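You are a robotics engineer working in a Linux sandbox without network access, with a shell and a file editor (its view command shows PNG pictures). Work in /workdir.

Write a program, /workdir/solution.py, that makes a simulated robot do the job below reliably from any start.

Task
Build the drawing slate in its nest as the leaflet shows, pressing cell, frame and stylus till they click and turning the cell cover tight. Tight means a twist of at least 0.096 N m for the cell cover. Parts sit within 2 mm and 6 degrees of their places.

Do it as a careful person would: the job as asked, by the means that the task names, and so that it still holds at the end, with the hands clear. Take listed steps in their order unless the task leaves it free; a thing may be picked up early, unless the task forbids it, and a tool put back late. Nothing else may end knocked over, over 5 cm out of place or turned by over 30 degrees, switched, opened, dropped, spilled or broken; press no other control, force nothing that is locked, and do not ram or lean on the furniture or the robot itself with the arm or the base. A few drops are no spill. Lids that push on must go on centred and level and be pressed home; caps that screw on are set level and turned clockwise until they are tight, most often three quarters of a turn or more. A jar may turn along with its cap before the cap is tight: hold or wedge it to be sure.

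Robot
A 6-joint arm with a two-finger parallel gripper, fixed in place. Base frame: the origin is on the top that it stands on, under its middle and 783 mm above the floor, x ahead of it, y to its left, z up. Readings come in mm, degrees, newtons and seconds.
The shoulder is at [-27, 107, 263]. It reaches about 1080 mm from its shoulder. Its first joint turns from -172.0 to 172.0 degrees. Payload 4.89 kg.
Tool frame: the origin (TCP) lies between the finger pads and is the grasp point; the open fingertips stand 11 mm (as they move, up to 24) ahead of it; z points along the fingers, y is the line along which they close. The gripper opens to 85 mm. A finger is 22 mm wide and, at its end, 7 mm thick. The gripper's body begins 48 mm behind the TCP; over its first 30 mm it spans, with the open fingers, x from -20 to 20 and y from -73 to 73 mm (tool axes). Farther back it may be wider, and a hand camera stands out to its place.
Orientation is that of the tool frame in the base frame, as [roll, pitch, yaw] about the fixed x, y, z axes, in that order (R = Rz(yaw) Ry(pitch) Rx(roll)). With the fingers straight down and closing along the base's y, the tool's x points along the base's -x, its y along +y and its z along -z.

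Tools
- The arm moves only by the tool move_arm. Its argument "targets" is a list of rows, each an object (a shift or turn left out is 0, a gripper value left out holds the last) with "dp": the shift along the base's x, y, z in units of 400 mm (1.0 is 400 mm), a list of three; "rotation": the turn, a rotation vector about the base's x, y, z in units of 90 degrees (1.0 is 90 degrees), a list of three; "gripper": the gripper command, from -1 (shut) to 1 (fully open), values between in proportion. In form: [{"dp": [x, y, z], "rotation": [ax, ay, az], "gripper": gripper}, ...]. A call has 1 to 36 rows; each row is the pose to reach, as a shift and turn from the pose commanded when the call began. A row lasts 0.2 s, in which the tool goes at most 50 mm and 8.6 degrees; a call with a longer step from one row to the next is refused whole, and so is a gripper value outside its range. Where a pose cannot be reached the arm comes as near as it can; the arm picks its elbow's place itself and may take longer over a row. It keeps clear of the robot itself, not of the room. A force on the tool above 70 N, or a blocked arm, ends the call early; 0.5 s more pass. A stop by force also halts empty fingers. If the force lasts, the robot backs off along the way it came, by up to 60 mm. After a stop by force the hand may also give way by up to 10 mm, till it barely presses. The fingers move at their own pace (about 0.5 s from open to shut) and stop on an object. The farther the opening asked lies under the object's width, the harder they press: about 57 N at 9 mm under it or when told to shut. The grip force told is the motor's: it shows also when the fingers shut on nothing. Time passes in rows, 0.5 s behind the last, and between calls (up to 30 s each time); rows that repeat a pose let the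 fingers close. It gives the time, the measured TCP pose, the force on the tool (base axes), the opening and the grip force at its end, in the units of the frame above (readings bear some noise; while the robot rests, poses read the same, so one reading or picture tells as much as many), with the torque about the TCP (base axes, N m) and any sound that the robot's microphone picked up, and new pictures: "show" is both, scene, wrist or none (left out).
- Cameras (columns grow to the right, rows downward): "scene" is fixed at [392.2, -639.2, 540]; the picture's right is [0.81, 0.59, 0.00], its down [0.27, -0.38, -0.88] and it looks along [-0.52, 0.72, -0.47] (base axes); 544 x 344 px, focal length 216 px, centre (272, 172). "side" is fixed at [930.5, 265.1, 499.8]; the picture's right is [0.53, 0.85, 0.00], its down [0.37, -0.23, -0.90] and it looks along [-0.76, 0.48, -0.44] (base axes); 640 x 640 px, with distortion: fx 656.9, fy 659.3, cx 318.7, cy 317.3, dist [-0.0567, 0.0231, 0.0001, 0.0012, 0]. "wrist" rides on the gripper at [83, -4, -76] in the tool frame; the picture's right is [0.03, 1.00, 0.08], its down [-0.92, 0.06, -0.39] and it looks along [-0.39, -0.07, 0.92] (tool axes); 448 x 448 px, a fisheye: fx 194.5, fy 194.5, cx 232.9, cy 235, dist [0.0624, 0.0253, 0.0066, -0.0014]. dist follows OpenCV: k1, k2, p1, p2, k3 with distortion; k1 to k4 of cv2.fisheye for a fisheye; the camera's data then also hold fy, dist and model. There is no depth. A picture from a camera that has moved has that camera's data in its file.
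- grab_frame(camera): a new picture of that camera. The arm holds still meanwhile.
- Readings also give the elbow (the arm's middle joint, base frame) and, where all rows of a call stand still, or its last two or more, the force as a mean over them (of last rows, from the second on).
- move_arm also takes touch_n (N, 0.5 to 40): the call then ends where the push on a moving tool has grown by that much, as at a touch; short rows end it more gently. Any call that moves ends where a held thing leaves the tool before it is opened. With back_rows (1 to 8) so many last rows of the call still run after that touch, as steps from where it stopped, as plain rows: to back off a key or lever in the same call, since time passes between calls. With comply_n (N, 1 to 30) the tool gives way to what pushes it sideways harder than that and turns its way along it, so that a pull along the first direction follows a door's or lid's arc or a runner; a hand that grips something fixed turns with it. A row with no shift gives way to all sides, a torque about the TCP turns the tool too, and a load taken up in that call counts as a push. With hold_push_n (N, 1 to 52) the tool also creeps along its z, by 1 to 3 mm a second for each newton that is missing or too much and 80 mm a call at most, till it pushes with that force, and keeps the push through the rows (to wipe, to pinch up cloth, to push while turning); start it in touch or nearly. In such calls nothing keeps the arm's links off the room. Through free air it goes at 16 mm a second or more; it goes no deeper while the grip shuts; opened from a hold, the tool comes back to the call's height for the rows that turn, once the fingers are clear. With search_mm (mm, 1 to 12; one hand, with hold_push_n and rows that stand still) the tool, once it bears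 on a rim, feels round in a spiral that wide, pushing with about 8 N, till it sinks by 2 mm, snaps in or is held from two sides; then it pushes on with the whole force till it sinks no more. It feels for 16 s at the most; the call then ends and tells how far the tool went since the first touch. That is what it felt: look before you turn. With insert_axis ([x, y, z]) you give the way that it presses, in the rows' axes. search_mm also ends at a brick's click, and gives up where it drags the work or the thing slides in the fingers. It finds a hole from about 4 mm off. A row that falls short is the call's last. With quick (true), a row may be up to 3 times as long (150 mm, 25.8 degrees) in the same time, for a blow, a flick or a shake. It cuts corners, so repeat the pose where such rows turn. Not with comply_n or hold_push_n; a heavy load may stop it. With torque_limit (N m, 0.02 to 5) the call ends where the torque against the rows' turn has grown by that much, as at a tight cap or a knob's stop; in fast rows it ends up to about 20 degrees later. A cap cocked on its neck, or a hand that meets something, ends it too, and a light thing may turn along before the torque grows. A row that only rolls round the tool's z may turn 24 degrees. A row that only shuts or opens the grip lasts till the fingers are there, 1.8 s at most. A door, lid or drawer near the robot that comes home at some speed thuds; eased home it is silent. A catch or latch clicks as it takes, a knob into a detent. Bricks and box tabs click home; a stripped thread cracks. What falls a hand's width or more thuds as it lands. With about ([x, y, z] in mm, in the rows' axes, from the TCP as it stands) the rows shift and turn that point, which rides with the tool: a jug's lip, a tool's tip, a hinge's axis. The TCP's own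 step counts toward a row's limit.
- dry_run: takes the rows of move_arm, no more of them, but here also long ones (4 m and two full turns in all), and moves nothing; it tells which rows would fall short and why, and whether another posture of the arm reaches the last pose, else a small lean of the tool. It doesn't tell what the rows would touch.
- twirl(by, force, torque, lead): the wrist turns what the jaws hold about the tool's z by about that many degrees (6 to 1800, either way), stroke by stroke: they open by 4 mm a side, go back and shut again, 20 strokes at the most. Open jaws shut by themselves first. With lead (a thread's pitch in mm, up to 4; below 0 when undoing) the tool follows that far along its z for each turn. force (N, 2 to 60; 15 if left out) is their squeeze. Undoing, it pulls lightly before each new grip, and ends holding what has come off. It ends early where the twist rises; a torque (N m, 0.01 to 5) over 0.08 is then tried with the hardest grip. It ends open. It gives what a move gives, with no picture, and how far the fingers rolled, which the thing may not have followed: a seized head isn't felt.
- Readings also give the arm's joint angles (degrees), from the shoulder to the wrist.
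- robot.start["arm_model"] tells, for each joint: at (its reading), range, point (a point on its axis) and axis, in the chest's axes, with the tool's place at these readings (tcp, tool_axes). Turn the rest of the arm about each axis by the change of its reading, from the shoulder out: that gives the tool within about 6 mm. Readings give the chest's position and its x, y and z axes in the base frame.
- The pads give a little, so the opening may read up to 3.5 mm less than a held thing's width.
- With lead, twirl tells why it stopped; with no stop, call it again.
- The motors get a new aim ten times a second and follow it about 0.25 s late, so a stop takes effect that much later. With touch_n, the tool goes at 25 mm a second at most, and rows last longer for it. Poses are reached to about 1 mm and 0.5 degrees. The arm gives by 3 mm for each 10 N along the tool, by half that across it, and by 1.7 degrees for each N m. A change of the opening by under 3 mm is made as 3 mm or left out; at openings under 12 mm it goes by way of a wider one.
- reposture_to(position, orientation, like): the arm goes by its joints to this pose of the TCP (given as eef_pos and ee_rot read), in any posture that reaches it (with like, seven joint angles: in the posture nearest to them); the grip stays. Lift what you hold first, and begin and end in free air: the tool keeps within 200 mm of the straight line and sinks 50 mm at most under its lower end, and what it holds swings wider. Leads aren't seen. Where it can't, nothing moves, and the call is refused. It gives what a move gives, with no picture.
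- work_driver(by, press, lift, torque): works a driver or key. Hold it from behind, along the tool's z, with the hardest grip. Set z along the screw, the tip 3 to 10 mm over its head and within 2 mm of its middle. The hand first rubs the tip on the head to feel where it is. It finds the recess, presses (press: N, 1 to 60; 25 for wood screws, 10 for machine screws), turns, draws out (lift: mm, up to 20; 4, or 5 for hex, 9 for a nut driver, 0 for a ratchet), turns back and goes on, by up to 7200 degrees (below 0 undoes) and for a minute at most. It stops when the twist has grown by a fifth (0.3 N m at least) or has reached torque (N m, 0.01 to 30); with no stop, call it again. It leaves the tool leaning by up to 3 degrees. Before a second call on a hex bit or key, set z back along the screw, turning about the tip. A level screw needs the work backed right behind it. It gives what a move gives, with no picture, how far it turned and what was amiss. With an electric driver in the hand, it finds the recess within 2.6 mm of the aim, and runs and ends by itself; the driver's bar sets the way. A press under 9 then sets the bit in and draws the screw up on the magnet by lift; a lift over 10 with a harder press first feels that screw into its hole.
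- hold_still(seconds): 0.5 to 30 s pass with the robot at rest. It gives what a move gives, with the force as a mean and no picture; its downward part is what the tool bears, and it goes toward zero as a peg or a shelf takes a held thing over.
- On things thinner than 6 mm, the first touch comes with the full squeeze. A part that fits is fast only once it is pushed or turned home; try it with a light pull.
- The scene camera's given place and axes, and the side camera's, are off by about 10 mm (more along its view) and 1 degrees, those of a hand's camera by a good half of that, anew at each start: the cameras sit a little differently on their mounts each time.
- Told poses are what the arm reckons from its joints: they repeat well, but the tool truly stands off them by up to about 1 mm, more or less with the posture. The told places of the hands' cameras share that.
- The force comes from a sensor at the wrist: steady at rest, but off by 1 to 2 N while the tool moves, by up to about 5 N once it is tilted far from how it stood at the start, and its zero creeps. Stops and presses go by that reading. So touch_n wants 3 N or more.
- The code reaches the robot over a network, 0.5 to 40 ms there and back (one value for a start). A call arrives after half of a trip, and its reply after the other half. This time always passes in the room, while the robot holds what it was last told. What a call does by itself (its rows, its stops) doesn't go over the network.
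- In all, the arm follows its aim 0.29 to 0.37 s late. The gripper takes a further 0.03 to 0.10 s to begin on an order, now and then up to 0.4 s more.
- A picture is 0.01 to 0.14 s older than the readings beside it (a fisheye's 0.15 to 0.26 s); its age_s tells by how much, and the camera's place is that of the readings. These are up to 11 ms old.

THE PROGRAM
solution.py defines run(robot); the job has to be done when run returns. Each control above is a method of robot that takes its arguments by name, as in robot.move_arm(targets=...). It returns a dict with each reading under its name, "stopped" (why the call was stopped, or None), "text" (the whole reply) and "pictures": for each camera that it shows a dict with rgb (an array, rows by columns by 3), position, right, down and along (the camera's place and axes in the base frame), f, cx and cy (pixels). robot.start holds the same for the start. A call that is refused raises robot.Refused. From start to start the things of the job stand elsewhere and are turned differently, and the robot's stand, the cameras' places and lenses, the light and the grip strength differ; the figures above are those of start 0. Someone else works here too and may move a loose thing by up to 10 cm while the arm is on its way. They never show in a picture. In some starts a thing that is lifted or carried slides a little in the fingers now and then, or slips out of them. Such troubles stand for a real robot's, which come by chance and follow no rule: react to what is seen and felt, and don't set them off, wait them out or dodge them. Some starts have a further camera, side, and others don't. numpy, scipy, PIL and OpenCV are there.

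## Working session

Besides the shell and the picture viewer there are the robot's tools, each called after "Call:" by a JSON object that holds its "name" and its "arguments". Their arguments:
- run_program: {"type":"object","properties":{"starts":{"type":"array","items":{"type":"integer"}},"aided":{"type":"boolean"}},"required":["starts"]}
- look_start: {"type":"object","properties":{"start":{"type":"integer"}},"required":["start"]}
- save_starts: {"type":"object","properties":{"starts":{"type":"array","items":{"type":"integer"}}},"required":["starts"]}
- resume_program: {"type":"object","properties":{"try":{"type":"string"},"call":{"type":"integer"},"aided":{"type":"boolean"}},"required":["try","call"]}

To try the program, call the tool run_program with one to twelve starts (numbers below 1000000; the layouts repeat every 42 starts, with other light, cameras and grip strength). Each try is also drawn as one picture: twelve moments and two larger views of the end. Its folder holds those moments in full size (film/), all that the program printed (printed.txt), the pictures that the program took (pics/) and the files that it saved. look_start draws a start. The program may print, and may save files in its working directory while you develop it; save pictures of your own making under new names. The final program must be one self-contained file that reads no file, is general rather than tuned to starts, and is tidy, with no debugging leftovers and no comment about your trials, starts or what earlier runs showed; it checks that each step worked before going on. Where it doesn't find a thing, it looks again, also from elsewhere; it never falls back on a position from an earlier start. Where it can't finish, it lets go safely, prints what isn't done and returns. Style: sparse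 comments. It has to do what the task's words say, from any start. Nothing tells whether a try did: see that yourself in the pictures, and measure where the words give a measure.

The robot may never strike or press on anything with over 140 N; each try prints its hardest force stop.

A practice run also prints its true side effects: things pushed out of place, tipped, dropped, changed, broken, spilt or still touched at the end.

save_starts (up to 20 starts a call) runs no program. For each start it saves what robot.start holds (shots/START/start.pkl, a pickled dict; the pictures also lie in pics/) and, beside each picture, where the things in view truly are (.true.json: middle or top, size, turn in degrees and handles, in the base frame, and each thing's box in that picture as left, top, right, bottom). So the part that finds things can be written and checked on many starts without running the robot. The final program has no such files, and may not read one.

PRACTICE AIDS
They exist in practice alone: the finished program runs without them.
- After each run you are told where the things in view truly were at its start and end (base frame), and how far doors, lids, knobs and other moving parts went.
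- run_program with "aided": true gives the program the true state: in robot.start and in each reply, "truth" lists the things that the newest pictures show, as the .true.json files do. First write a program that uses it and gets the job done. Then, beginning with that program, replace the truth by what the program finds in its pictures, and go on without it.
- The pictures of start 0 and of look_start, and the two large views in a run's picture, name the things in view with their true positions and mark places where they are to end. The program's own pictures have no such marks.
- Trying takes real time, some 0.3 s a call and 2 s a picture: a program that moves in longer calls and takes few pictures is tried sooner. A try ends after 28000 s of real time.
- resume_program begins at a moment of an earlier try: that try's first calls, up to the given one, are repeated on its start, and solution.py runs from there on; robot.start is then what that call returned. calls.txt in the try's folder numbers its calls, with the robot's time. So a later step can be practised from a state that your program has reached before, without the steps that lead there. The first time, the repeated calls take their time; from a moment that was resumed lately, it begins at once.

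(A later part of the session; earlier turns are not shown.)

```bash
cd /workdir && cat src/b1_fit.py src/b2_parts.py src/b3_spot.py
```

```text
# ---------------------------------------------------------------- fitting shapes to pictures

class Shape:
    """Points along edges, each with its tangent and the normals of the two faces that meet there."""

    def __init__(self, edges, traits, solids=()):
        self.edges, self.traits, self.solids = edges, traits, list(solids)
        self.sharp, self.tone = traits[:, 0] > 0, traits[:, 1:]

    def only(self, test):
        keep = test(*self.edges[:, 0].T)
        return Shape(self.edges[keep], self.traits[keep], self.solids)

    def __add__(self, other):
        return Shape(np.r_[self.edges, other.edges], np.r_[self.traits, other.traits], self.solids + other.solids)

    def at(self, p=(0, 0, 0), R=np.eye(3), scale=1.0):
        edges = self.edges @ R.T
        edges[:, 0] = edges[:, 0] * scale + p
        return Shape(edges, self.traits, [(n @ R.T, d * scale + n @ R.T @ p) for n, d in self.solids])

    def shown(self, eye):
        """Which edges are seen from there, and which of them belong to the outline."""
        points = self.edges[:, 0]
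        rays = eye - points
        front = np.einsum("nfi,ni->nf", self.edges[:, 2:], unit(rays))
        outline = front.prod(1) < 0
        seen = outline | self.sharp & (front[:, 1] > 0.1)
        for normals, offsets in self.solids:
            speed, room = rays @ normals.T + 1e-9, offsets - 0.1 - points @ normals.T
            enter = np.where(speed < 0, room / speed, 0).max(1, initial=0)
            seen &= enter > np.where(speed > 0, room / speed, 1).min(1)
        return seen, outline

    def traced(self, view, outline_only=False):
        """The visible edges, their pixels and their outward directions in a view."""
        seen, outline = self.shown(view.pose.p)
        points, tangents, first, second = self.edges.transpose(1, 0, 2)
        pixels = view.project(points)
        across = unit(view.project(points + 0.3 * tangents) - pixels) @ QUARTER
        flank = np.where(outline[:, None], first + second, first - second * (first * second).sum(1, keepdims=True))
        across *= np.sign(((view.project(points + 0.3 * flank) - pixels) * across).sum(1))[:, None]
        seen &= view.sees(pixels + 2 * across) & view.sees(pixels - 2 * across)
        index = np.flatnonzero(seen & outline if outline_only else seen)
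        return index, pixels[index], across[index]


def oblong(length, width, radius=0.0, step=2.0):
    """Anticlockwise outline of a rectangle with rounded corners."""
    knots = []
    for quarter, side in enumerate(((1, 1), (-1, 1), (-1, -1), (1, -1))):
        angles = (quarter + np.linspace(0, 1, 9)) * np.pi / 2
        knots += list((np.array([length, width]) / 2 - radius) * side + radius * np.c_[np.cos(angles), np.sin(angles)])
    return np.vstack([np.linspace(a, b, int(np.ceil(np.linalg.norm(b - a) / step - 1e-6)), endpoint=False)
                      for a, b in zip(knots, knots[1:] + knots[:1])])


def circle(diameter):
    return oblong(diameter, diameter, diameter / 2)


def loft(outline, heights, insets=0.0, solid=True, hole=False, sharp=False, tone=(0, 0, 0)):
    """An upright body, or a hole, whose outline is drawn in by so much at each height."""
    ahead = unit(np.roll(outline, -1, 0) - outline) @ QUARTER
    behind = np.roll(ahead, 1, 0)
    mitre = (ahead + behind) / (1 + (ahead * behind).sum(1, keepdims=True))
    rings = np.array([np.c_[outline - inset * mitre, np.full(len(outline), z)]
                      for z, inset in zip(heights, np.broadcast_to(insets, len(heights)))])
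    along, rise = np.roll(rings, -1, 1) - rings, np.diff(rings, axis=0)
    walls = unit(np.cross(along[:-1], rise)) * (-1 if hole else 1)
    faces = np.r_[walls[:1] * 0 - UP, walls, walls[:1] * 0 + UP]
    edges = [np.stack([rings + along / 2, unit(along), faces[:-1], faces[1:]], -2).reshape(-1, 4, 3)]
    for ring, up, wall in zip(rings, rise, walls):
        count = int(np.ceil(up[0, 2] / 2.5))
        edges += [np.stack([ring + up * (i + 0.5) / count, unit(up), wall, np.roll(wall, 1, 0)], 1) for i in range(count)]
    edges = np.vstack(edges)
    bend = (edges[:, 2] * edges[:, 3]).sum(1)
    planes = np.unique(np.round(faces.reshape(-1, 3), 4), axis=0)
    solids = [(planes, (rings.reshape(-1, 3) @ planes.T).max(0))] if solid and not hole else []
    traits = np.c_[sharp & (bend < 0.5), np.tile(tone, (len(bend), 1))]
    return Shape(edges[bend < 0.9999], traits[bend < 0.9999], solids)


def contrast(steps, tone):
    """The size of colour steps, counting only what goes the way of the tone where one is given."""
    return np.where(tone.any(-1), np.maximum(0, (steps * unit(tone)).sum(-1)), np.linalg.norm(steps, axis=-1))


def search(views, shape, poses, reach, step):
    """The best match among the poses, each shifted level by up to the reach, and its score."""
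    span = np.arange(-reach, reach + 1e-6, step)
    shifts, results = corners(span, span, [0]), []
    for pose in poses:
        body, total, count = shape.at(pose.p, pose.R), np.zeros(len(shifts)), 10
        for view in views:
            index, _, across = body.traced(view)
            if len(index):
                pixels = view.project(body.edges[index, 0] + shifts[:, None])
                steps = contrast(view.sample(pixels - 1.2 * across) - view.sample(pixels + 1.2 * across), body.tone[index])
                total, count = total + (steps / (steps + 20)).sum(1), count + len(index)
        results.append((pose.shifted(shifts[total.argmax()]), total.max() / count))
    return max(results, key=lambda result: result[1])


def find_edges(view, shape, reach, inside=None):
    """Looks across each visible edge for its step in the picture, or for the border of a colour."""
    index, pixels, across = shape.traced(view, bool(inside))
    if len(index) < 4:
        return index[:0], pixels[:0], across[:0], np.zeros(0)
    offsets = np.arange(-reach - 1.5, reach + 1.51, 0.5)
    lines = pixels[:, None] + offsets[:, None] * across[:, None]
    colours = sum(view.sample(lines + side * across[:, None] @ QUARTER) for side in (-0.8, 0, 0.8)) / 3
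    tone = shape.tone[index, None]
    if inside:
        colours, tone = 100 * cv2.blur(np.float32(inside(colours)), (5, 1))[..., None], np.ones((1, 1, 1))
    steps = contrast((colours[:, :-4] + colours[:, 1:-3] - colours[:, 3:-1] - colours[:, 4:]) / 3, tone)
    before, step, after = steps[:, :-2], steps[:, 1:-1], steps[:, 2:]
    worth = (step >= before) * (step > after) * step ** 2 / (step ** 2 + 36)
    best = (worth * step ** 0.5 * np.exp(-0.7 * (offsets[3:-3] / reach) ** 2)).argmax(1)
    before, step, after, worth = (x[np.arange(len(best)), best] for x in (before, step, after, worth))
    offset = offsets[3 + best] + 0.25 * np.clip((after - before) / (2 * step - before - after + 1e-6), -1, 1)
    return index, pixels + offset[:, None] * across, across, worth


def fit(views, build, spread, inside=None, reaches=(4, 3, 2, 1.5)):
    """Finds the numbers, each within about its spread of zero, for which build's shape matches the views.

    Also gives, for each view, the share of the shape's edges that were found in it."""
    spread, x = np.asarray(spread, float), np.zeros(len(spread))
    free, bloom = np.flatnonzero(spread), 0.0
    for reach in reaches:
        shape = build(x)
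        found = [find_edges(view, shape, reach, inside) for view in views]
        worth = np.concatenate([f[3] for f in found])

        def misses(y):
            points = build(y).edges[:, 0]
            return np.concatenate([((v.project(points[f[0]]) - f[1]) * f[2]).sum(1) for v, f in zip(views, found)])
        miss = misses(x)
        slopes = np.array([(misses(x + 0.01 * spread * np.eye(len(x))[i]) - miss) * 100 for i in free] + [miss * 0 + 0.2]).T
        prior, change = np.r_[x[free] / spread[free], 0], np.r_[np.zeros(len(free)), bloom]
        for tolerance in np.geomspace(reach / 2, reach / 4, 6):
            weight = 6 * worth / (1 + ((miss + slopes @ change) / tolerance) ** 2) ** 2
            change = -np.linalg.solve(slopes.T * weight @ slopes + np.eye(len(prior)), slopes.T @ (weight * miss) + prior)
        x[free] += change[:-1] * spread[free]
        bloom = change[-1]
    build(x)
    hits = np.split(worth * np.exp(-((miss + slopes @ change) / 0.8) ** 2), np.cumsum([len(f[0]) for f in found])[:-1])
    return x, np.array([hit.sum() / (len(hit) + 2) for hit in hits])


# ---------------------------------------------------------------- the parts (mm, at nominal size, from their feet)

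FLOOR = 2.45
LIGHT, DARK, BLUE, GREEN, YELLOW, RED = (1, 1, 1), (-1, -1, -1), (0, 0, 1), (-0.7, 1, -0.7), (1, 1, -2), (2, -1, -1)


def crest(outline, z, tone=LIGHT, hole=False):
    """The upper edge alone of a wall."""
    return loft(outline, (z - 1, z), solid=False, hole=hole, sharp=True, tone=tone).only(lambda x, y, h: h > z - 0.1)


def ring(outer, inner, z, tone=LIGHT):
    return crest(outer, z, tone) + crest(inner, z, tone, hole=True)


def tube(outer, inner, heights, tone):
    return loft(circle(outer), heights, solid=False, tone=tone) + loft(circle(inner), heights, hole=True, tone=tone)


RIM = crest(oblong(149.8, 91.7, 7), 8.5, BLUE)
RIBS = (crest(oblong(2.2, 56), 9).at((-61, 0, 0)) + crest(oblong(2.2, 56), 9).at((25, 0, 0))
        + crest(oblong(146.3, 88.2, 5.3), 8.5, hole=True))
for x, y in ((-40, -26), (4, 26)):
    RIBS += ring(circle(23), circle(20.5), 5.5).at((x, 0, 0)) + crest(oblong(15.8, 1.9), 6.6).at((53, y, 0))
LEAFLET = crest(oblong(300, 340, step=4), 2, BLUE).at((150, 170, 0)).only(lambda x, y, z: (x < 100) & (y < 150))
RELIEF = [(oblong(2.2, 56) + [x, 0], 9) for x in (-61, 25)] + [(circle(23) + [x, 0], 5.5) for x in (-40, 4)]
RELIEF += [(oblong(150, 92), FLOOR), (oblong(19, 12) + [16, -37.8], 9)]
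for x, y in itertools.product((-1, 1), repeat=2):
    RELIEF += [(oblong(2, 92) + [74 * x, 0], 8.5), (oblong(150, 2) + [0, 45 * y], 8.5), (oblong(16, 2) + [53, 26 * y], 6.6),
               (oblong(2, 10) + [50.4 * x - 18, 27 * y], 13), (oblong(10, 2) + [46 * x - 18, 31.3 * y], 13),
               (circle(4) + [66.2 * x, 37.1 * y], 12.2), (circle(3) + [53 + 10.5 * x, -3.25], 12.2)]


@dataclass
class Grip:
    at: tuple     # the point midway between the fingertips
    yaw: float
    width: float
    spare: float  # how much higher the fingers would still hold
    cost: float = 0.0


@dataclass
class Part:
    """A part as it rests on one face."""
    name: str
    size: tuple
    shape: Shape
    period: int             # the turn that leaves it the same, 0 if it is round
    grips: list
    yaws: range = range(1)  # the turns to try when matching it
    colour: object = None
    fair: float = 0.5       # the score from which a close match counts
    sunk: float = 0.0       # how much of it the seat hides
    falls: tuple = ()       # the turns that lay it on a side
    body: Pose = None       # its own frame, if it lies on its side

    @property
    def crown(self):
        """Its highest spot."""
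        return self.size * [0, -0.293 if self.name == "board" else 0, 1]

    def scaled(self, k):
        grips = [replace(grip, at=np.multiply(grip.at, k), width=grip.width * k) for grip in self.grips]
        return replace(self, size=np.multiply(self.size, k), shape=self.shape.at(scale=k), sunk=self.sunk * k, grips=grips)

    def seated(self):
        return replace(self, shape=self.shape.only(lambda x, y, z: z >= self.sunk - 0.1), falls=())

    def postures(self):
        lying = []
        for axis in self.falls:
            R = turn(axis)
            size = abs(R) @ self.size
            body = Pose(UP * size[2] / 2 - R[:, 2] * self.size[2] / 2, R)
            grips = [Grip(0.22 * size * UP, yaw, width, 0.22 * size[2]) for yaw, width in ((0, size[1]), (90, size[0]))]
            lying.append(replace(self, size=size, shape=self.shape.at(body.p, R), period=360, yaws=range(0, 180, 10),
                                 body=body, grips=grips))
        return [self] + lying


def round_grips(at, width, spare, cost=0.0):
    return [Grip(at, yaw, width, spare, cost) for yaw in range(0, 180, 15)]


def make_parts(k):
    stroke = crest(oblong(10, 1.7, step=0.7), 3.3, DARK).only(lambda x, y, z: abs(x) > 1)
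    cell = loft(circle(20), (0, 3.2)) + stroke + stroke.at(R=turn([0, 0, 90]))
    magnet = loft(circle(18), (0, 0.6, 4.4, 5), (0.6, 0, 0, 0.6))
    board = (loft(oblong(30, 62, 1.5), (0, 1.6), tone=GREEN) + tube(24.7, 21.5, (1.6, 3.6), DARK).at((0, 15.5, 0))
             + tube(18.7, 16.1, (1.6, 4.6), LIGHT).at((0, -18.2, 0)))
    screen = crest(oblong(94, 55.7), 4, DARK)
    slider = loft(oblong(14, 7, step=1.2), (0, 1.1, 15, 17), (0.6, 0, 0, 1), tone=RED)
    key = loft(circle(14), (0, 11.2, 12.6), (0, 0, 1.2), tone=(1, 0, -1))
    frame = loft(oblong(150, 91.7, 7, 3), (0, 5.6, 6.6), (0, 0, 1.2), solid=False, tone=YELLOW)
    for hole, x, y in ((oblong(88.5, 50, step=3), -18, 0), (circle(23.7), 53, 15.5), (circle(16.8), 53, -18.2),
                       (oblong(17, 9.4), 16, -37.8)):
        frame += loft(hole, (4.8, 6.6), hole=True, tone=YELLOW).at((x, y, 0))
    fin = loft(oblong(25, 4.7, step=1.2), (5.8, 13.6), sharp=True, tone=LIGHT).only(lambda x, y, z: z > 13)
    cover = loft(circle(28.2), (3.5, 5.8)) + fin
    stylus = loft(circle(8), (-47, -37.5, 45, 47), (3.3, 0, 0, 1.3)).at((0, 0, 4), turn([0, 90, 0]))
    edges = [Grip((x, 0, -3.3), 0, 62, 1.8, abs(x + 4)) for x in (-4, -8, 0)]
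    rails = [Grip((x, y, 1.7), 0, 20.9, 2, abs(x) / 10) for x, y in ((-6, -35.4), (-20, -35.4), (-40, -35.4), (-6, 35.4), (-28, 35.4))]
    parts = [Part("magnet", (18, 18, 5), magnet, 0, round_grips((0, 0, 0.2), 18, 1.5), sunk=3),
             Part("board", (30, 62, 4.6), board, 360, edges + round_grips((0, -18.2, 1.9), 18.7, 0.7, 16), range(0, 360, 5),
                  fair=0.27),
             Part("cell", (20, 20, 3.2), cell, 0, round_grips((0, 0, -1.3), 20, 2.0), range(0, 90, 15), fair=0.33, sunk=2),
             Part("slider", (14, 7, 17), slider, 180, [Grip((0, 0, 10), 0, 7, 2.5), Grip((0, 0, 11.5), 90, 14, 1.5, 6)],
                  range(0, 180, 10), is_red, sunk=7, falls=((0, 90, 0), (90, 0, 0))),
             Part("key", (14, 14, 12.6), key, 0, round_grips((0, 0, 2.5), 14, 4), colour=is_orange, sunk=3.5, falls=((0, 90, 0),)),
             Part("screen", (96, 58, 4), screen, 180, [Grip((x, 0, -2), 0, 58, 3, abs(x) / 3) for x in (0, -8, 8, -18, 18)],
                  range(0, 180, 3), fair=0.6),
             Part("frame", (150, 92, 6.6), frame, 360, rails + [Grip((-68.6, 0, 1.7), 90, 12.8, 2, 8)], range(0, 360, 180), is_yellow),
             Part("cover", (28, 28, 13.6), cover, 0, round_grips((0, 0, 1), 28.2, 2.2), range(0, 180, 12), fair=0.4),
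             Part("stylus", (94, 8, 8), stylus, 360, [Grip((x, 0, 0.8), 0, 8, 1.8, abs(x) / 4) for x in (0, -12, 12)],
                  range(0, 360, 180), is_teal)]
    return {part.name: part.scaled(k) for part in parts}


def is_red(rgb):
    return tinted(rgb, 355, 20, 0.5)


def is_orange(rgb):
    return tinted(rgb, 32, 20, 0.45)


def is_yellow(rgb):
    return tinted(rgb, 56, 20, 0.25)


def is_teal(rgb):
    return tinted(rgb, 182, 20, 0.38, 95)


def is_green(rgb):
    return tinted(rgb, 150, 28, 0.35, 55)


def is_grey(rgb):
    return rgb.min(-1) > 0.72 * rgb.max(-1)


def is_blue(rgb):
    return tinted(rgb, 220, 30, 0.35)


def calibrate(views, rough, level_known=False):
    """Fits the back's pose and size together with the camera's seat on the hand."""
    mount = views[0].mount
    slate, seat, scale = rough, Pose(mount.p, mount.R), 1.0
    spread = [4, 4, 8, 0.5, 0.5, 0.5, 8, 8, 0 if level_known else 8, 0.03, 0.03, 3, 0.04]
    for shape, inside, reaches in ((RIM, is_blue, (24, 16, 12, 9, 6, 4, 3)), (RIM + RIBS, None, (4, 3, 3, 2, 2, 1.5, 1.5))):
        def build(x):
            mount.p, mount.R = seat.p + x[:3], seat.R @ turn(x[3:6])
            return shape.at(slate.p + x[6:9], turn(x[9:12]) @ slate.R, scale + x[12])
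        x, found = fit(views, build, spread, inside, reaches)
        slate, seat, scale = Pose(slate.p + x[6:9], turn(x[9:12]) @ slate.R), Pose(mount.p, mount.R), scale + x[12]
    return slate, scale, found.min()


def refine(views, shape, pose, spread, inside=None, reaches=(4, 3, 2, 1.5)):
    """Fits a pose; spread is how far it may be out sideways, upward, in tilt and in yaw."""
    def moved(x):
        return Pose(pose.p + x[:3], pose.R @ turn(x[3:]))

    def build(x):
        return shape.at(moved(x).p, moved(x).R)
    x, found = fit(views, build, np.repeat(spread, (2, 1, 2, 1)), inside, reaches)
    return moved(x), found


# ---------------------------------------------------------------- spotting parts

def sweep(plan, shape, yaws):
    """How well a shape's upper edges match at each place of a plan, and at which yaw."""
    smooth = cv2.GaussianBlur(plan.rgb, (0, 0), 0.7)
    slopes = np.stack([cv2.Sobel(smooth, -1, *order, scale=0.25) for order in ((1, 0), (0, 1))])
    size = np.sqrt((slopes ** 2).sum((0, 3))) + 10
    tones, kinds, counts = np.unique(shape.tone, axis=0, return_inverse=True, return_counts=True)
    maps, scores, pad, n = {}, [], int(60 / plan.step), len(size)
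    for yaw in yaws:
        sums = np.zeros((len(tones), n, n), np.float32)
        for (point, _, *faces), kind in zip(shape.edges @ turn([0, 0, yaw]).T, kinds.ravel()):
            way, tone = round(heading(sum(faces)) / 15) % 24, np.float32(unit(tones[kind]))
            if (way, kind) not in maps:
                across, along = np.tensordot(np.float32(turn([0, 0, 180 - 15 * way])[:2, :2]), slopes, 1)
                step = (across @ tone if tone.any() else np.linalg.norm(across, axis=-1)) - 0.7 * np.linalg.norm(along, axis=-1)
                maps[way, kind] = np.pad(np.maximum(-0.2, step / size) * plan.clear / np.float32(counts[kind]), pad)
            column, row = np.int32(np.round(point[:2] / plan.step)) + pad
            sums[kind] += maps[way, kind][row:row + n, column:column + n]
        scores.append(np.sqrt(np.maximum(sums, 0)).mean(0) ** 2)
    return np.max(scores, 0), np.array(yaws)[np.argmax(scores, 0)]


def spot(view, part, level, free):
    """Where the part may lie on about that level, as rough poses with their scores."""
    shape = part.shape.only(lambda x, y, z: part.shape.shown(1e4 * UP)[0])
    top = part.size[2] * 0.7 if part.colour else shape.edges[:, 0, 2].mean()
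    height = view.pose.p[2] - level - top
    plan = Plan(view, Pose([*view.pose.p[:2], level + top]), 2.2 * height, height / 160)
    plan.clear &= free(part, view.pose.p, plan.points)
    results = []
    if part.colour:
        mask = cv2.medianBlur(np.uint8(part.colour(plan.rgb)), 3)
        for operation in (cv2.MORPH_CLOSE, cv2.MORPH_OPEN):
            mask = cv2.morphologyEx(mask, operation, disc(1.9 / plan.step))
        area = part.size[0] * part.size[1]
        for blob in blobs(plan, mask > 0, area / 8, area * 4):
            miss = min(abs(np.log(np.sort(p.size[:2]) / (blob.width, blob.length))).sum() for p in part.postures())
            results.append((np.exp(-0.7 * miss), Pose(blob.p - top * UP, turn([0, 0, blob.yaw]))))
        return sorted(results, key=lambda result: -result[0])

    def share(mask, size):
        return cv2.blur(np.float32(mask), (int(size / plan.step) | 1,) * 2)
    scores, yaws = sweep(plan, shape.only(lambda x, y, z: np.arange(len(x)) % (len(x) // 90 + 1) == 0), part.yaws)
    if part.name == "board":
        scores *= share(is_green(plan.rgb), 28) > 0.15
    else:
        scores *= share(is_grey(plan.rgb), part.size[1] * 0.6) > 0.85
        scores *= (part.name == "cover") | (share(is_yellow(plan.rgb), 30) < 0.35)
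    for _ in range(4):
        _, score, _, cell = cv2.minMaxLoc(scores)
        results.append((score, Pose(plan.place(cell) - top * UP, turn([0, 0, yaws[cell[::-1]]]))))
        cv2.circle(scores, cell, int(12 / plan.step), 0, -1)
    return [result for result in results if result[0] > part.fair / 2]


def levelled(part, pose):
    """The same pose, but with no roll about the stylus's own axis."""
    if part.name != "stylus":
        return pose
    side = unit(np.cross(UP, pose.R[:, 0]))
    R = np.array([pose.R[:, 0], side, np.cross(pose.R[:, 0], side)]).T
    return Pose(pose(UP * part.size[2] / 2) - R[:, 2] * part.size[2] / 2, R)


def polish(views, part, pose):
    """Fits a part from close by; a tilt is taken only where it plainly fits better."""
    flat, flat_found = refine(views, part.shape, pose, (1.5, 1.5, 0, 4))
    free, free_found = refine(views, part.shape, pose, (1.5, 1.5, 6, 4))
    if part.size[0] > 80 or free_found.mean() > flat_found.mean() + 0.08:
        return levelled(part, free), free_found
    return flat, flat_found


def measure(views, part, rough):
    """The posture, pose and match of a part that the first of several views has spotted."""
    ray = (rough.p - views[0].pose.p) / (rough.p - views[0].pose.p)[2]
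    levels = [rough.shifted(ray * rise) for rise in range(-14, 21, 2)]
    if part.name == "frame":
        starts = [(part, refine(views, part.shape, rough @ spun(yaw), (4, 6, 8, 5), part.colour, (14, 14, 10, 7, 4))[0])
                  for yaw in part.yaws]
    elif part.name == "stylus":
        axis, _ = search(views, part.shape, [q @ Pose(R=turn([0, a, 0])) for q in levels for a in range(-15, 16, 5)], 3, 1)
        axis, _ = polish(views, part, axis)
        ends = part.shape.only(lambda x, y, z: abs(x) > 0.38 * part.size[0])
        starts = [(part, search(views, ends, [axis @ spun(yaw, (x, 0, 0)) for x in range(-25, 26)], 0, 1)[0]) for yaw in part.yaws]
    else:
        starts = [(p, search(views, p.shape, [q @ spun(yaw) for q in levels for yaw in (p.yaws if p.colour else [0])], 2, 1)[0])
                  for p in part.postures()]
    results = [(posture, *polish(views, posture, pose)) for posture, pose in starts]
    return max(results, key=lambda r: r[2].mean() + search(views, r[0].shape, [r[1]], 0, 1)[1])


def chamfer_vote(view, part, pose):
    """Positive where the outline of a lying part has its blunted corners at the end that the pose says."""
    ways = turn(np.outer(np.arange(0, 360, 3), UP))[:, :2, 0]

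    def lopsidedness(outline):
        extent = (outline @ ways.T).max(0) + (outline @ ways.T).min(0)
        return extent - ways @ np.linalg.lstsq(ways, extent, rcond=None)[0]
    outlines = [view.project((pose @ spun(yaw))(part.shape.edges[:, 0])) for yaw in (0, 180)]
    middle = view.project(pose(UP * part.size[2] / 2))
    radii = (((np.vstack(outlines) - middle) @ ways.T).max(0) / np.maximum(ways @ ways.T, 1e-3)).min(1)
    offsets = np.arange(-3.5, 3.01, 0.25)
    falls = np.maximum(0, -np.diff(view.sample(middle + (radii[:, None] + offsets)[..., None] * ways[:, None])[..., 0])) ** 2
    radii += falls @ (offsets[1:] - 0.125) / (falls.sum(1) + 1e-6)
    said, other, seen = map(lopsidedness, outlines + [middle + radii[:, None] * ways])
    return (2 * seen - said - other) @ (said - other) / ((said - other) @ (said - other))
```

```bash
cd /workdir && cat src/d1_bench.py dev/hook.py dev/lg.sh dev/build.sh dev/calls.py dev/trk.py dev/show.py dev/lib.py; ls runs | tail -20
```

```text
# ---------------------------------------------------------------- the bench and where things are on it

def box_distance(points, half):
    """Signed distance from a box about the origin."""
    beyond = abs(points) - half
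    return np.linalg.norm(np.maximum(beyond, 0), axis=-1) + np.minimum(beyond.max(-1), 0)


@dataclass
class Sighting:
    part: Part
    pose: Pose
    views: list = None

    def distance(self, points, axes=3):
        half = self.part.size / 2
        return box_distance((self.pose.inv()(points) - half * UP)[..., :axes], half[:axes]).min()

    @property
    def outline(self):
        return self.pose(self.part.shape.edges[::3, 0])


class Bench:
    """Finds the nest, the leaflet and the loose parts with the hand camera."""

    def __init__(self, arm):
        self.arm = arm
        self.leads, self.seated, self.posts, self.surveys = {}, [], [], 0
        self.slate = self.find_nest()
        arm.room, arm.hub = self.room_unseen, self.slate([-100, -140, 0])
        views = self.study_nest()
        self.parts = make_parts(self.scale)
        self.survey(views)

    @property
    def level(self):
        return self.slate.p[2] + 60

    def find_nest(self):
        arm = self.arm
        ahead = arm.bearing(arm.pose.p)
        for bearing in np.clip(ahead + np.array([0, 40, -40, 80, -80]), -165, 165):
            over = arm.shoulder * [1, 1, 0] + turn([0, 0, bearing]) @ [560, arm.offset, 330]
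            with suppress(Trouble):
                arm.travel(Pose(over, down(bearing) @ turn([0, -15, 0])), 330)
                slate = spot_nest(arm.look())
                if slate:
                    return slate
        raise Trouble("the nest was not found")

    def room_unseen(self, points):
        """Distance from all the space beyond the nest's far end, where the leaflet stands."""
        x, y, z = self.slate.inv()(points).T
        return np.max([95 - x, (0.5 * z - 110 - y) * 0.89, z - 285], 0)

    def study_nest(self):
        arm = self.arm

        def view(x, y, height, yaw):
            R = down(self.slate.yaw + yaw)
            arm.travel(Pose(self.slate([x, y, height]) - R @ arm.eye * [1, 1, 0], R), self.level + 10, 85)
            return arm.look()
        views = [view(-40, -10, 120, 0)]
        arm.balance, self.slate = white_balance(views[0]), spot_nest(views[0]) or self.slate
        views += [view(0, 30, 60, -90), view(-60, 0, 60, 0), view(0, -30, 60, 90)]
        self.slate, k, _ = calibrate(views, self.slate)
        arm.travel(Pose(self.slate([-18 * k, 26 * k, 46]), down(self.slate.yaw)), self.level, 0)
        if not arm.feel(42, 1.8):
            raise Trouble("the slate's back was not felt where it was seen")
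        arm.push(3)
        rise = arm.tip - FLOOR * k - self.slate.p[2]
        self.slate, arm.mount.p = self.slate.shifted(rise * UP), arm.mount.p + rise * views[0].told.R[2]
        views += [view(-28, 78, 42, -70), view(-45, 0, 42, 0), view(-28, -78, 42, 70)]
        self.slate, self.scale, match = calibrate(views, self.slate, level_known=True)
        if match < 0.3:
            raise Trouble("the slate's back was not made out")
        return views

    def look_at(self, point, height, above=1.0, yaws=range(-165, 166, 15)):
        """A picture with the camera above a point (1) or with the fingers above it (0), as nearly as the room allows."""
        arm, options = self.arm, []
        bearing = arm.bearing(point)
        out, side, _ = turn([0, 0, bearing]).T
        for yaw, lean, short in itertools.product(yaws, (0, 10, 20, 30), (0, 25, -40, 60, -100, 120)):
            R = turn(-lean * side) @ down(bearing + yaw)
            over = point - short * out - R @ (above * arm.eye + (1 - above) * 30 * UP)
            pose = Pose([*over[:2], self.slate.p[2] + height], R)
            options.append((lean / 3 + abs(short) / 3 + np.linalg.norm(turn_of(R @ arm.aim.R.T)) / 60 + arm.strain(pose, 85), pose))
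        for cost, pose in sorted(options, key=lambda option: option[0])[:60:12]:
            if cost < np.inf:
                with suppress(Trouble):
                    arm.travel(pose, self.level, 85)
                    return arm.look()
        raise Trouble("a place could not be looked at")

    def survey(self, nest_views=()):
        """Looks the bench over and notes where each part may be; each round looks from other places."""
        step = np.array([-45, 35, 0]) * (0, 1, -1)[self.surveys % 3]
        self.surveys += 1
        views = []
        for place in ((-10, 30), (-190, 30), (-350, 20), (-330, -140), (-130, -150), (20, -160), (170, -180)):
            with suppress(Trouble):
                views.append(self.look_at(self.slate([*place, 0] + step), 115))
        if nest_views:
            corner, _ = search([*nest_views, *views], LEAFLET, [self.slate @ spun(a, (118, -85, -8)) for a in range(-8, 9, 2)], 30, 2)
            self.to_leaflet = (corner @ Pose(R=turn([-28, 0, 0]))).inv()
            self.arm.room = lambda points: box_distance(self.to_leaflet(points) - [230, 2, 160], [230, 5, 165])
        for name, part in self.parts.items():
            hits = [(score - np.linalg.norm((pose.p - view.pose.p)[:2]) / 2500, pose) for view in views if self.wanted(name)
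                    for score, pose in spot(view, part, self.slate.p[2], self.free)]
            self.leads[name] = []
            for _, pose in sorted(hits, key=lambda hit: -hit[0]):
                if all(np.linalg.norm(pose.p - lead.pose.p) > 25 for lead in self.leads[name]):
                    self.leads[name].append(Sighting(part, pose))
            del self.leads[name][5:]

    def wanted(self, name):
        return (2 if name == "magnet" else 1) - sum(seen.part.name == name for seen in self.seated)

    def others(self, seen):
        """The other loose parts, each where it most likely lies."""
        return [lead for name, leads in self.leads.items() for lead in leads[:self.wanted(name)] if lead is not seen]

    def free(self, part, eye, points):
        """Where a loose part may be seen: not in the leaflet's drawings, on the belt, or in what only looks like it."""
        a, b = self.to_leaflet(eye), self.to_leaflet(points)
        crossing = a + (b - a) * a[1] / (a[1] - b[..., 1:2] + 1e-9)
        free = (a[1] * b[..., 1] > 0) | (crossing[..., 0] < 0) | (crossing[..., 2] < 0)
        for seen in self.seated:
            if seen.part.name == part.name:
                free &= np.linalg.norm((points - seen.pose.p)[..., :2], axis=-1) > 14
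        eye, points = self.slate.inv()(eye), self.slate.inv()(points)
        for z in (-8, 2) if part.name in ("key", "frame") else ():
            ground = eye + (points - eye) * (z - eye[2]) / (points[..., 2:] - eye[2])
            beyond = (abs(ground[..., :2]) - self.parts["frame"].size[:2] / 2).max(-1)
            free &= (beyond < 0) | (beyond > 23)
        return free & (points[..., 1] < 150 + part.size[0] / 2) & (points[..., 1] > -290)

    def inspect(self, part, near):
        """Looks closely for a part about a point and measures it."""
        height = 45 + part.size[0] / 4
        for _ in range(2):
            top = self.look_at(near, height)
            hits = []
            for level in (near[2], *(self.slate.p[2] + np.array([6, -7]))):
                hits += [(score - np.linalg.norm((pose.p - near)[:2]) / 300, pose)
                         for score, pose in spot(top, part, level, self.free) if score > part.fair]
            if part.name == "magnet":
                cell = self.parts["cell"]
                crosses = [pose.p for score, pose in spot(top, cell, near[2], self.free) if score > cell.fair + 0.05]
                hits = [hit for hit in hits if all(np.linalg.norm((hit[1].p - p)[:2]) > 12 for p in crosses)]
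            if not hits:
                return None
            rough = max(hits, key=lambda hit: hit[0])[1]
            near, off = rough.p, np.linalg.norm((rough.p - near)[:2])
            if off < 25:
                break
        views = [top, self.look_at(near, height, above=0)]
        posture, pose, match = measure(views, part, rough)
        LOG("inspect", part.name, self.slate.inv()(pose.p), wrap(pose.yaw - self.slate.yaw), pose.tilt, match, bool(posture.body), sight=Sighting(posture, pose, views))
        return Sighting(posture, pose, views) if match.mean() > 0.42 else None

    def find(self, name):
        for again in range(4):
            if again:
                self.survey()
            leads = self.leads[name]
            while leads:
                seen = self.inspect(self.parts[name], leads.pop(0).pose.p)
                if seen:
                    leads.insert(0, seen)
                    if name in ("magnet", "cell") and self.slate.inv()(seen.pose.p)[1] < -80 and seen.pose.tilt < 3:
                        self.posts.append(seen.pose(circle(0.6 * seen.part.size[0]) @ np.eye(2, 3)))
                    return seen
        raise Missing(f"the {name} was not found")

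    def relief(self, seen):
        """All else on the bench, as a function that tells how deep points reach into it and into a margin round it."""
        k, to_map = self.scale, (self.slate @ Pose([-560, -340, 0])).inv()
        back = self.parts["frame"].size[:2]
        flats = [(outline * k, z * k) for outline, z in RELIEF] + [(oblong(*back + 40), -2), (oblong(*back + 10), 1.7)]
        flats = [self.slate(np.c_[outline, np.full(len(outline), z)]) for outline, z in flats] + self.posts
        for thing in self.others(seen) + self.seated:
            points = thing.part.shape.edges[:, 0]
            levels = np.round(points[:, 2])
            flats += [thing.pose(points[levels == z]) + (0 if thing.views else 6) * UP for z in np.unique(levels)]
        heights = np.full((1200, 1900), min(-2.3, to_map(seen.outline)[:, 2].min(), to_map(seen.pose.p)[2]), np.float32)
        for flat in sorted(map(to_map, flats), key=lambda flat: flat[:, 2].max()):
            cv2.fillConvexPoly(heights, cv2.convexHull(np.int32(np.round(2 * flat[:, :2]))), flat[:, 2].max())
        heights = np.dstack([heights, cv2.dilate(heights, disc(3))])

        def depths(points):
            x, y, z = to_map(points).T
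            rows, columns = np.clip(np.int32(2 * y + 0.5), 0, 1199), np.clip(np.int32(2 * x + 0.5), 0, 1899)
            return (heights[rows, columns] - z[:, None]).max(0)
        return depths




# ---- dev hook
import pickle,traceback
np.set_printoptions(suppress=True,precision=2,linewidth=200)
NAMES=dict(magnet='round magnet',cell='coin cell',cover='cell cover',key='erase key',slider='lock slider',stylus='stylus',board='slate circuit board',screen='screen panel',frame='slate frame')
_L=[];_T=[];_S=[];_J=[]
def _look(self):
    r=self.robot.grab_frame(camera='wrist'); pic=r['pictures']['wrist']
    _L.append(dict(tag='',pic=pic,p=self.pose.p,R=self.pose.R,gap=self.gap,truth=r.get('truth'),mount=(self.mount.p.copy(),self.mount.R.copy()),balance=self.balance))
    v=View(pic,self.pose,self.gap,self.mount,self.balance); v.i=len(_L)-1
    return v
Arm.look=_look
def LOG(*a,sight=None,shot=0):
    job=_J[0]; arm=job.arm; a=list(a)
    if shot and arm.robot.start.get('truth'): 
        arm.look(); n=job.holding; _L[-1]['tag']=n+':'+a[0]
        T=[t for t in _L[-1]['truth'] if t['name']==NAMES[n]]
        if T:
            t=min(T,key=lambda t:np.linalg.norm(t['centre']-arm.pose.p)); a+=['| hand',arm.pose.inv()(t['centre'])-[0,0,tip_length(arm.gap)],round(wrap(t['yaw']-arm.pose.yaw)),'tilt',t['tilt']]
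    if sight:
        _S.append(dict(tag=a[0],name=sight.part.name,p=sight.pose.p,R=sight.pose.R,size=sight.part.size,views=[v.i for v in sight.views]))
        T=[t for t in _L[-1]['truth'] or [] if t['name']==NAMES[sight.part.name]]
        if T:
            c=sight.pose(UP*sight.part.size[2]*(1 if sight.part.name=='frame' else .5)); t=min(T,key=lambda t:np.linalg.norm(t['centre']-c))
            a+=['| err',c-t['centre'],wrap(sight.pose.yaw-t['yaw'],sight.part.period or 1e-3),'tilt',t['tilt']]
    _T.append(f"{arm.reply['time']:5.0f} #{len(_L)-1} "+' '.join(f'{x:.2f}' if isinstance(x,float) else ' '.join(str(x).split()) for x in a))
_pick=Job.pick
def _p(self,seen,*a): self.holding=seen.part.name; return _pick(self,seen,*a)
Job.pick=_p
_init=Job.__init__
def _i(self,robot): _init(self,robot); _J.append(self)
Job.__init__=_i
_C=[]
class _Spy:
    def __init__(s,r): s.r=r
    def __getattr__(s,n): return getattr(s.r,n)
    def move_arm(s,**k):
        r=s.r.move_arm(**k); T=k.pop('targets')
        _C.append(dict({n:r.get(n) for n in ('time','eef_pos','ee_rot','ft_force','moment','finger_gap','grasp_force','stopped','heard','text')},n=len(T),last=T[-1],opt=k))
        return r
_run=run
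def run(robot):
    try: _run(_Spy(robot))
    except Exception: _T.append(traceback.format_exc()); print(traceback.format_exc()[-500:])
    b=_J[0].bench
    if b: _L[0]['S']=(b.slate.p,b.slate.R,b.scale)
    pickle.dump(dict(L=_L,S=_S,C=_C),open('log.pkl','wb')); open('log.txt','w').write('\n'.join(_T)+'\n')
    print('troubles',sum('TROUBLE' in t for t in _T))
# sh dev/lg.sh RUN [from-time] [to-time]
awk -v a=${2:-0} -v b=${3:-99999} '$1>=a && $1<=b' /workdir/runs/$1/log.txt | sed 's/ False//; s/ -\?0\.00 tilt/ t/; s/\(\.[0-9]\)[0-9]/\1/g; s/\[ /[/g; s/ \]/]/g' | cut -c1-150
cd /workdir
if [ "$1" = final ]; then cat src/*.py | grep -v 'LOG(' > solution.py; else cat src/*.py dev/hook.py > solution.py; fi
python -c "import ast;ast.parse(open('solution.py').read())" && wc -l solution.py
# python dev/calls.py RUN t0 t1
from geo import *
V,S,k=runlog(sys.argv[1])
for c in pickle.load(open(f'runs/{sys.argv[1]}/log.pkl','rb'))['C']:
    if float(sys.argv[2])<=c['time']<=float(sys.argv[3]):
        q=tool_pose(c); g=c['last'].get('gripper')
        print(c['time'],'n',c['n'],'tip',S.inv()(q([0,0,tip_length(c['finger_gap'])])).round(1).tolist(),'yaw',round(wrap(q.yaw+180-S.yaw)),'F',c['ft_force'],'Mz',c['moment'][2],'gap',c['finger_gap'],'' if g is None else round((g+1)*42.5,1),c['grasp_force'],c['opt'] or '',(c['stopped'] or '')[:60],c['heard'] or '')
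# python dev/trk.py RUN name : truth track of a thing in S frame
from geo import *
V,S,k=runlog(sys.argv[1]); last=None
for i,v in enumerate(V):
    T=[t for t in v.truth if sys.argv[2] in t['name']]
    if T and T!=last: print(i,v.tag,*[(S.inv()(t['centre']).round(1).tolist(),t['yaw'],t['tilt']) for t in T]); last=T
# python dev/show.py RUN i,j,k [size]  zoom on fingertips (size 0: whole picture)
from geo import *
V,S,k=runlog(sys.argv[1]); size=float(sys.argv[3]) if len(sys.argv)>3 else 0
ims=[]
for i in map(int,sys.argv[2].split(',')):
    v=V[i]
    im=Zoom(v,v.tool([0,0,tip_length(v.gap)]),size,448).im if size else bgr(v.rgb)
    cv2.putText(im,f'{i} {v.tag}',(5,20),0,.6,(0,255,255),2); ims.append(im)
n=3 if len(ims)!=4 else 2
while len(ims)>n and len(ims)%n: ims.append(ims[0]*0)
cv2.imwrite('v/a.png',np.vstack([np.hstack(ims[i:i+n]) for i in range(0,len(ims),n)]))
import sys,glob,pickle,os,re
sys.path.insert(0,'/workdir/dev')
from mont import mont
for f in sorted(glob.glob('/workdir/src/*.py')): exec(compile(open(f).read(),f,'exec'))
np.set_printoptions(suppress=True,precision=2,linewidth=200)
def survey(s):
    f=sorted(g for g in glob.glob(f'/workdir/runs/*_start{s}/log.pkl') if 9<=int(g.split('/')[-2][:3])<=SURV)[-1]
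    d=pickle.load(open(f,'rb')); m=Pose(); V=[]
    for l in d['L']:
        v=View(l['pic'],Pose(l['p'],l['R']),l['gap'],m); v.tag=l['tag']; v.truth=l['truth']; v.l=l; V.append(v)
    return V,Pose(*d['S']),m
SURV=13
def truth(V,name):
    for v in V:
        t=[t for t in v.truth if t['name']==name]
        if t: return t
def bgr(x): return np.ascontiguousarray(np.clip(x,0,255).astype(np.uint8)[:,:,::-1])
def mosaic(V,S,step=1.5):
    acc=0;w=0
    for v in V:
        if v.tag in('over','nest'):
            P=Plan(v,S@Pose([-110,-50,0]),(760,500),step)
            G=P.place(np.stack(np.meshgrid(np.arange(P.rgb.shape[1]),np.arange(P.rgb.shape[0])),-1))
            k=(P.clear+1e-9)*(200/np.linalg.norm(G-v.pose.p,axis=-1))**30
            acc=acc+P.rgb*k[...,None];w=w+k[...,None]
    return bgr((acc/w)[::-1])
def close0():
    L=pickle.load(open('/workdir/runs/006_start0/log.pkl','rb')); x=np.load('/workdir/dev/x0.npy'); m=Pose(x[:3],turn(x[3:])); V=[]
    for l in L:
        v=View(l['pic'],tool_pose(dict(eef_pos=l['p'],ee_rot=l['rot'])),l['gap'],m); v.tag=l['tag']; v.truth=l['truth']; v.l=l; V.append(v)
    return V,m
class Zoom:
    """perspective crop aimed at a point"""
    def __init__(s,v,P,size,n=400,up=None):
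        d=unit(np.array(P,float)-v.pose.p); ex=unit(np.cross(d,UP if up is None else up)); ey=np.cross(d,ex)
        s.v=v; s.P=np.array(P,float); s.R=np.array([ex,ey,d]).T; s.k=n/size; s.n=n
        g=(np.arange(n)-(n-1)/2)/s.k; X,Y=np.meshgrid(g,g)
        uv=v.project(s.P+X[...,None]*ex+Y[...,None]*ey).astype(np.float32)
        s.im=bgr(cv2.remap(v.rgb,uv,None,cv2.INTER_CUBIC))
    def px(s,Q):
        q=(np.asarray(Q,float)-s.v.pose.p)@s.R; D=np.linalg.norm(s.P-s.v.pose.p)
        return q[...,:2]/q[...,2:]*D*s.k+(s.n-1)/2
    def dots(s,Q,c=(0,0,255),r=1):
        for p in s.px(Q).reshape(-1,2): cv2.circle(s.im,(int(p[0]*8),int(p[1]*8)),int(r*8),c,-1,cv2.LINE_AA,3)
        return s
def cal(s):
    V,S,m=survey(s); p,R,k,m.p,m.R=pickle.load(open('/workdir/dev/cal.pkl','rb'))[s]
    g=white_balance([v for v in V if v.tag=='nest'][0])
    for v in V: v.clear=v._clear_mask(); v.rgb=np.float32(v.rgb*g)
    return V,Pose(p,R),k
def runlog(r,last=True):
    d=pickle.load(open(glob.glob(f'/workdir/runs/{r}/log.pkl')[0],'rb')); m=Pose(*d['L'][-1]['mount']); V=[]
    for l in d['L']:
        v=View(l['pic'],Pose(l['p'],l['R']),l['gap'],m,l.get('balance',1)); v.tag=l['tag']; v.truth=l.get('truth') or []; v.l=l; V.append(v)
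    p,R,k=d['L'][0].get('S',(0*UP,np.eye(3),1))
    return V,Pose(p,R),k
015_start1
016_start1
017_start1
018_start0
019_start0
020_start1
021_start1
022_start1
023_start1
023_start3
024_start1
024_start3
025_start1
025_start3
026_start3
027_start3
028_start3
028_start4
028_start5
028_start6
```

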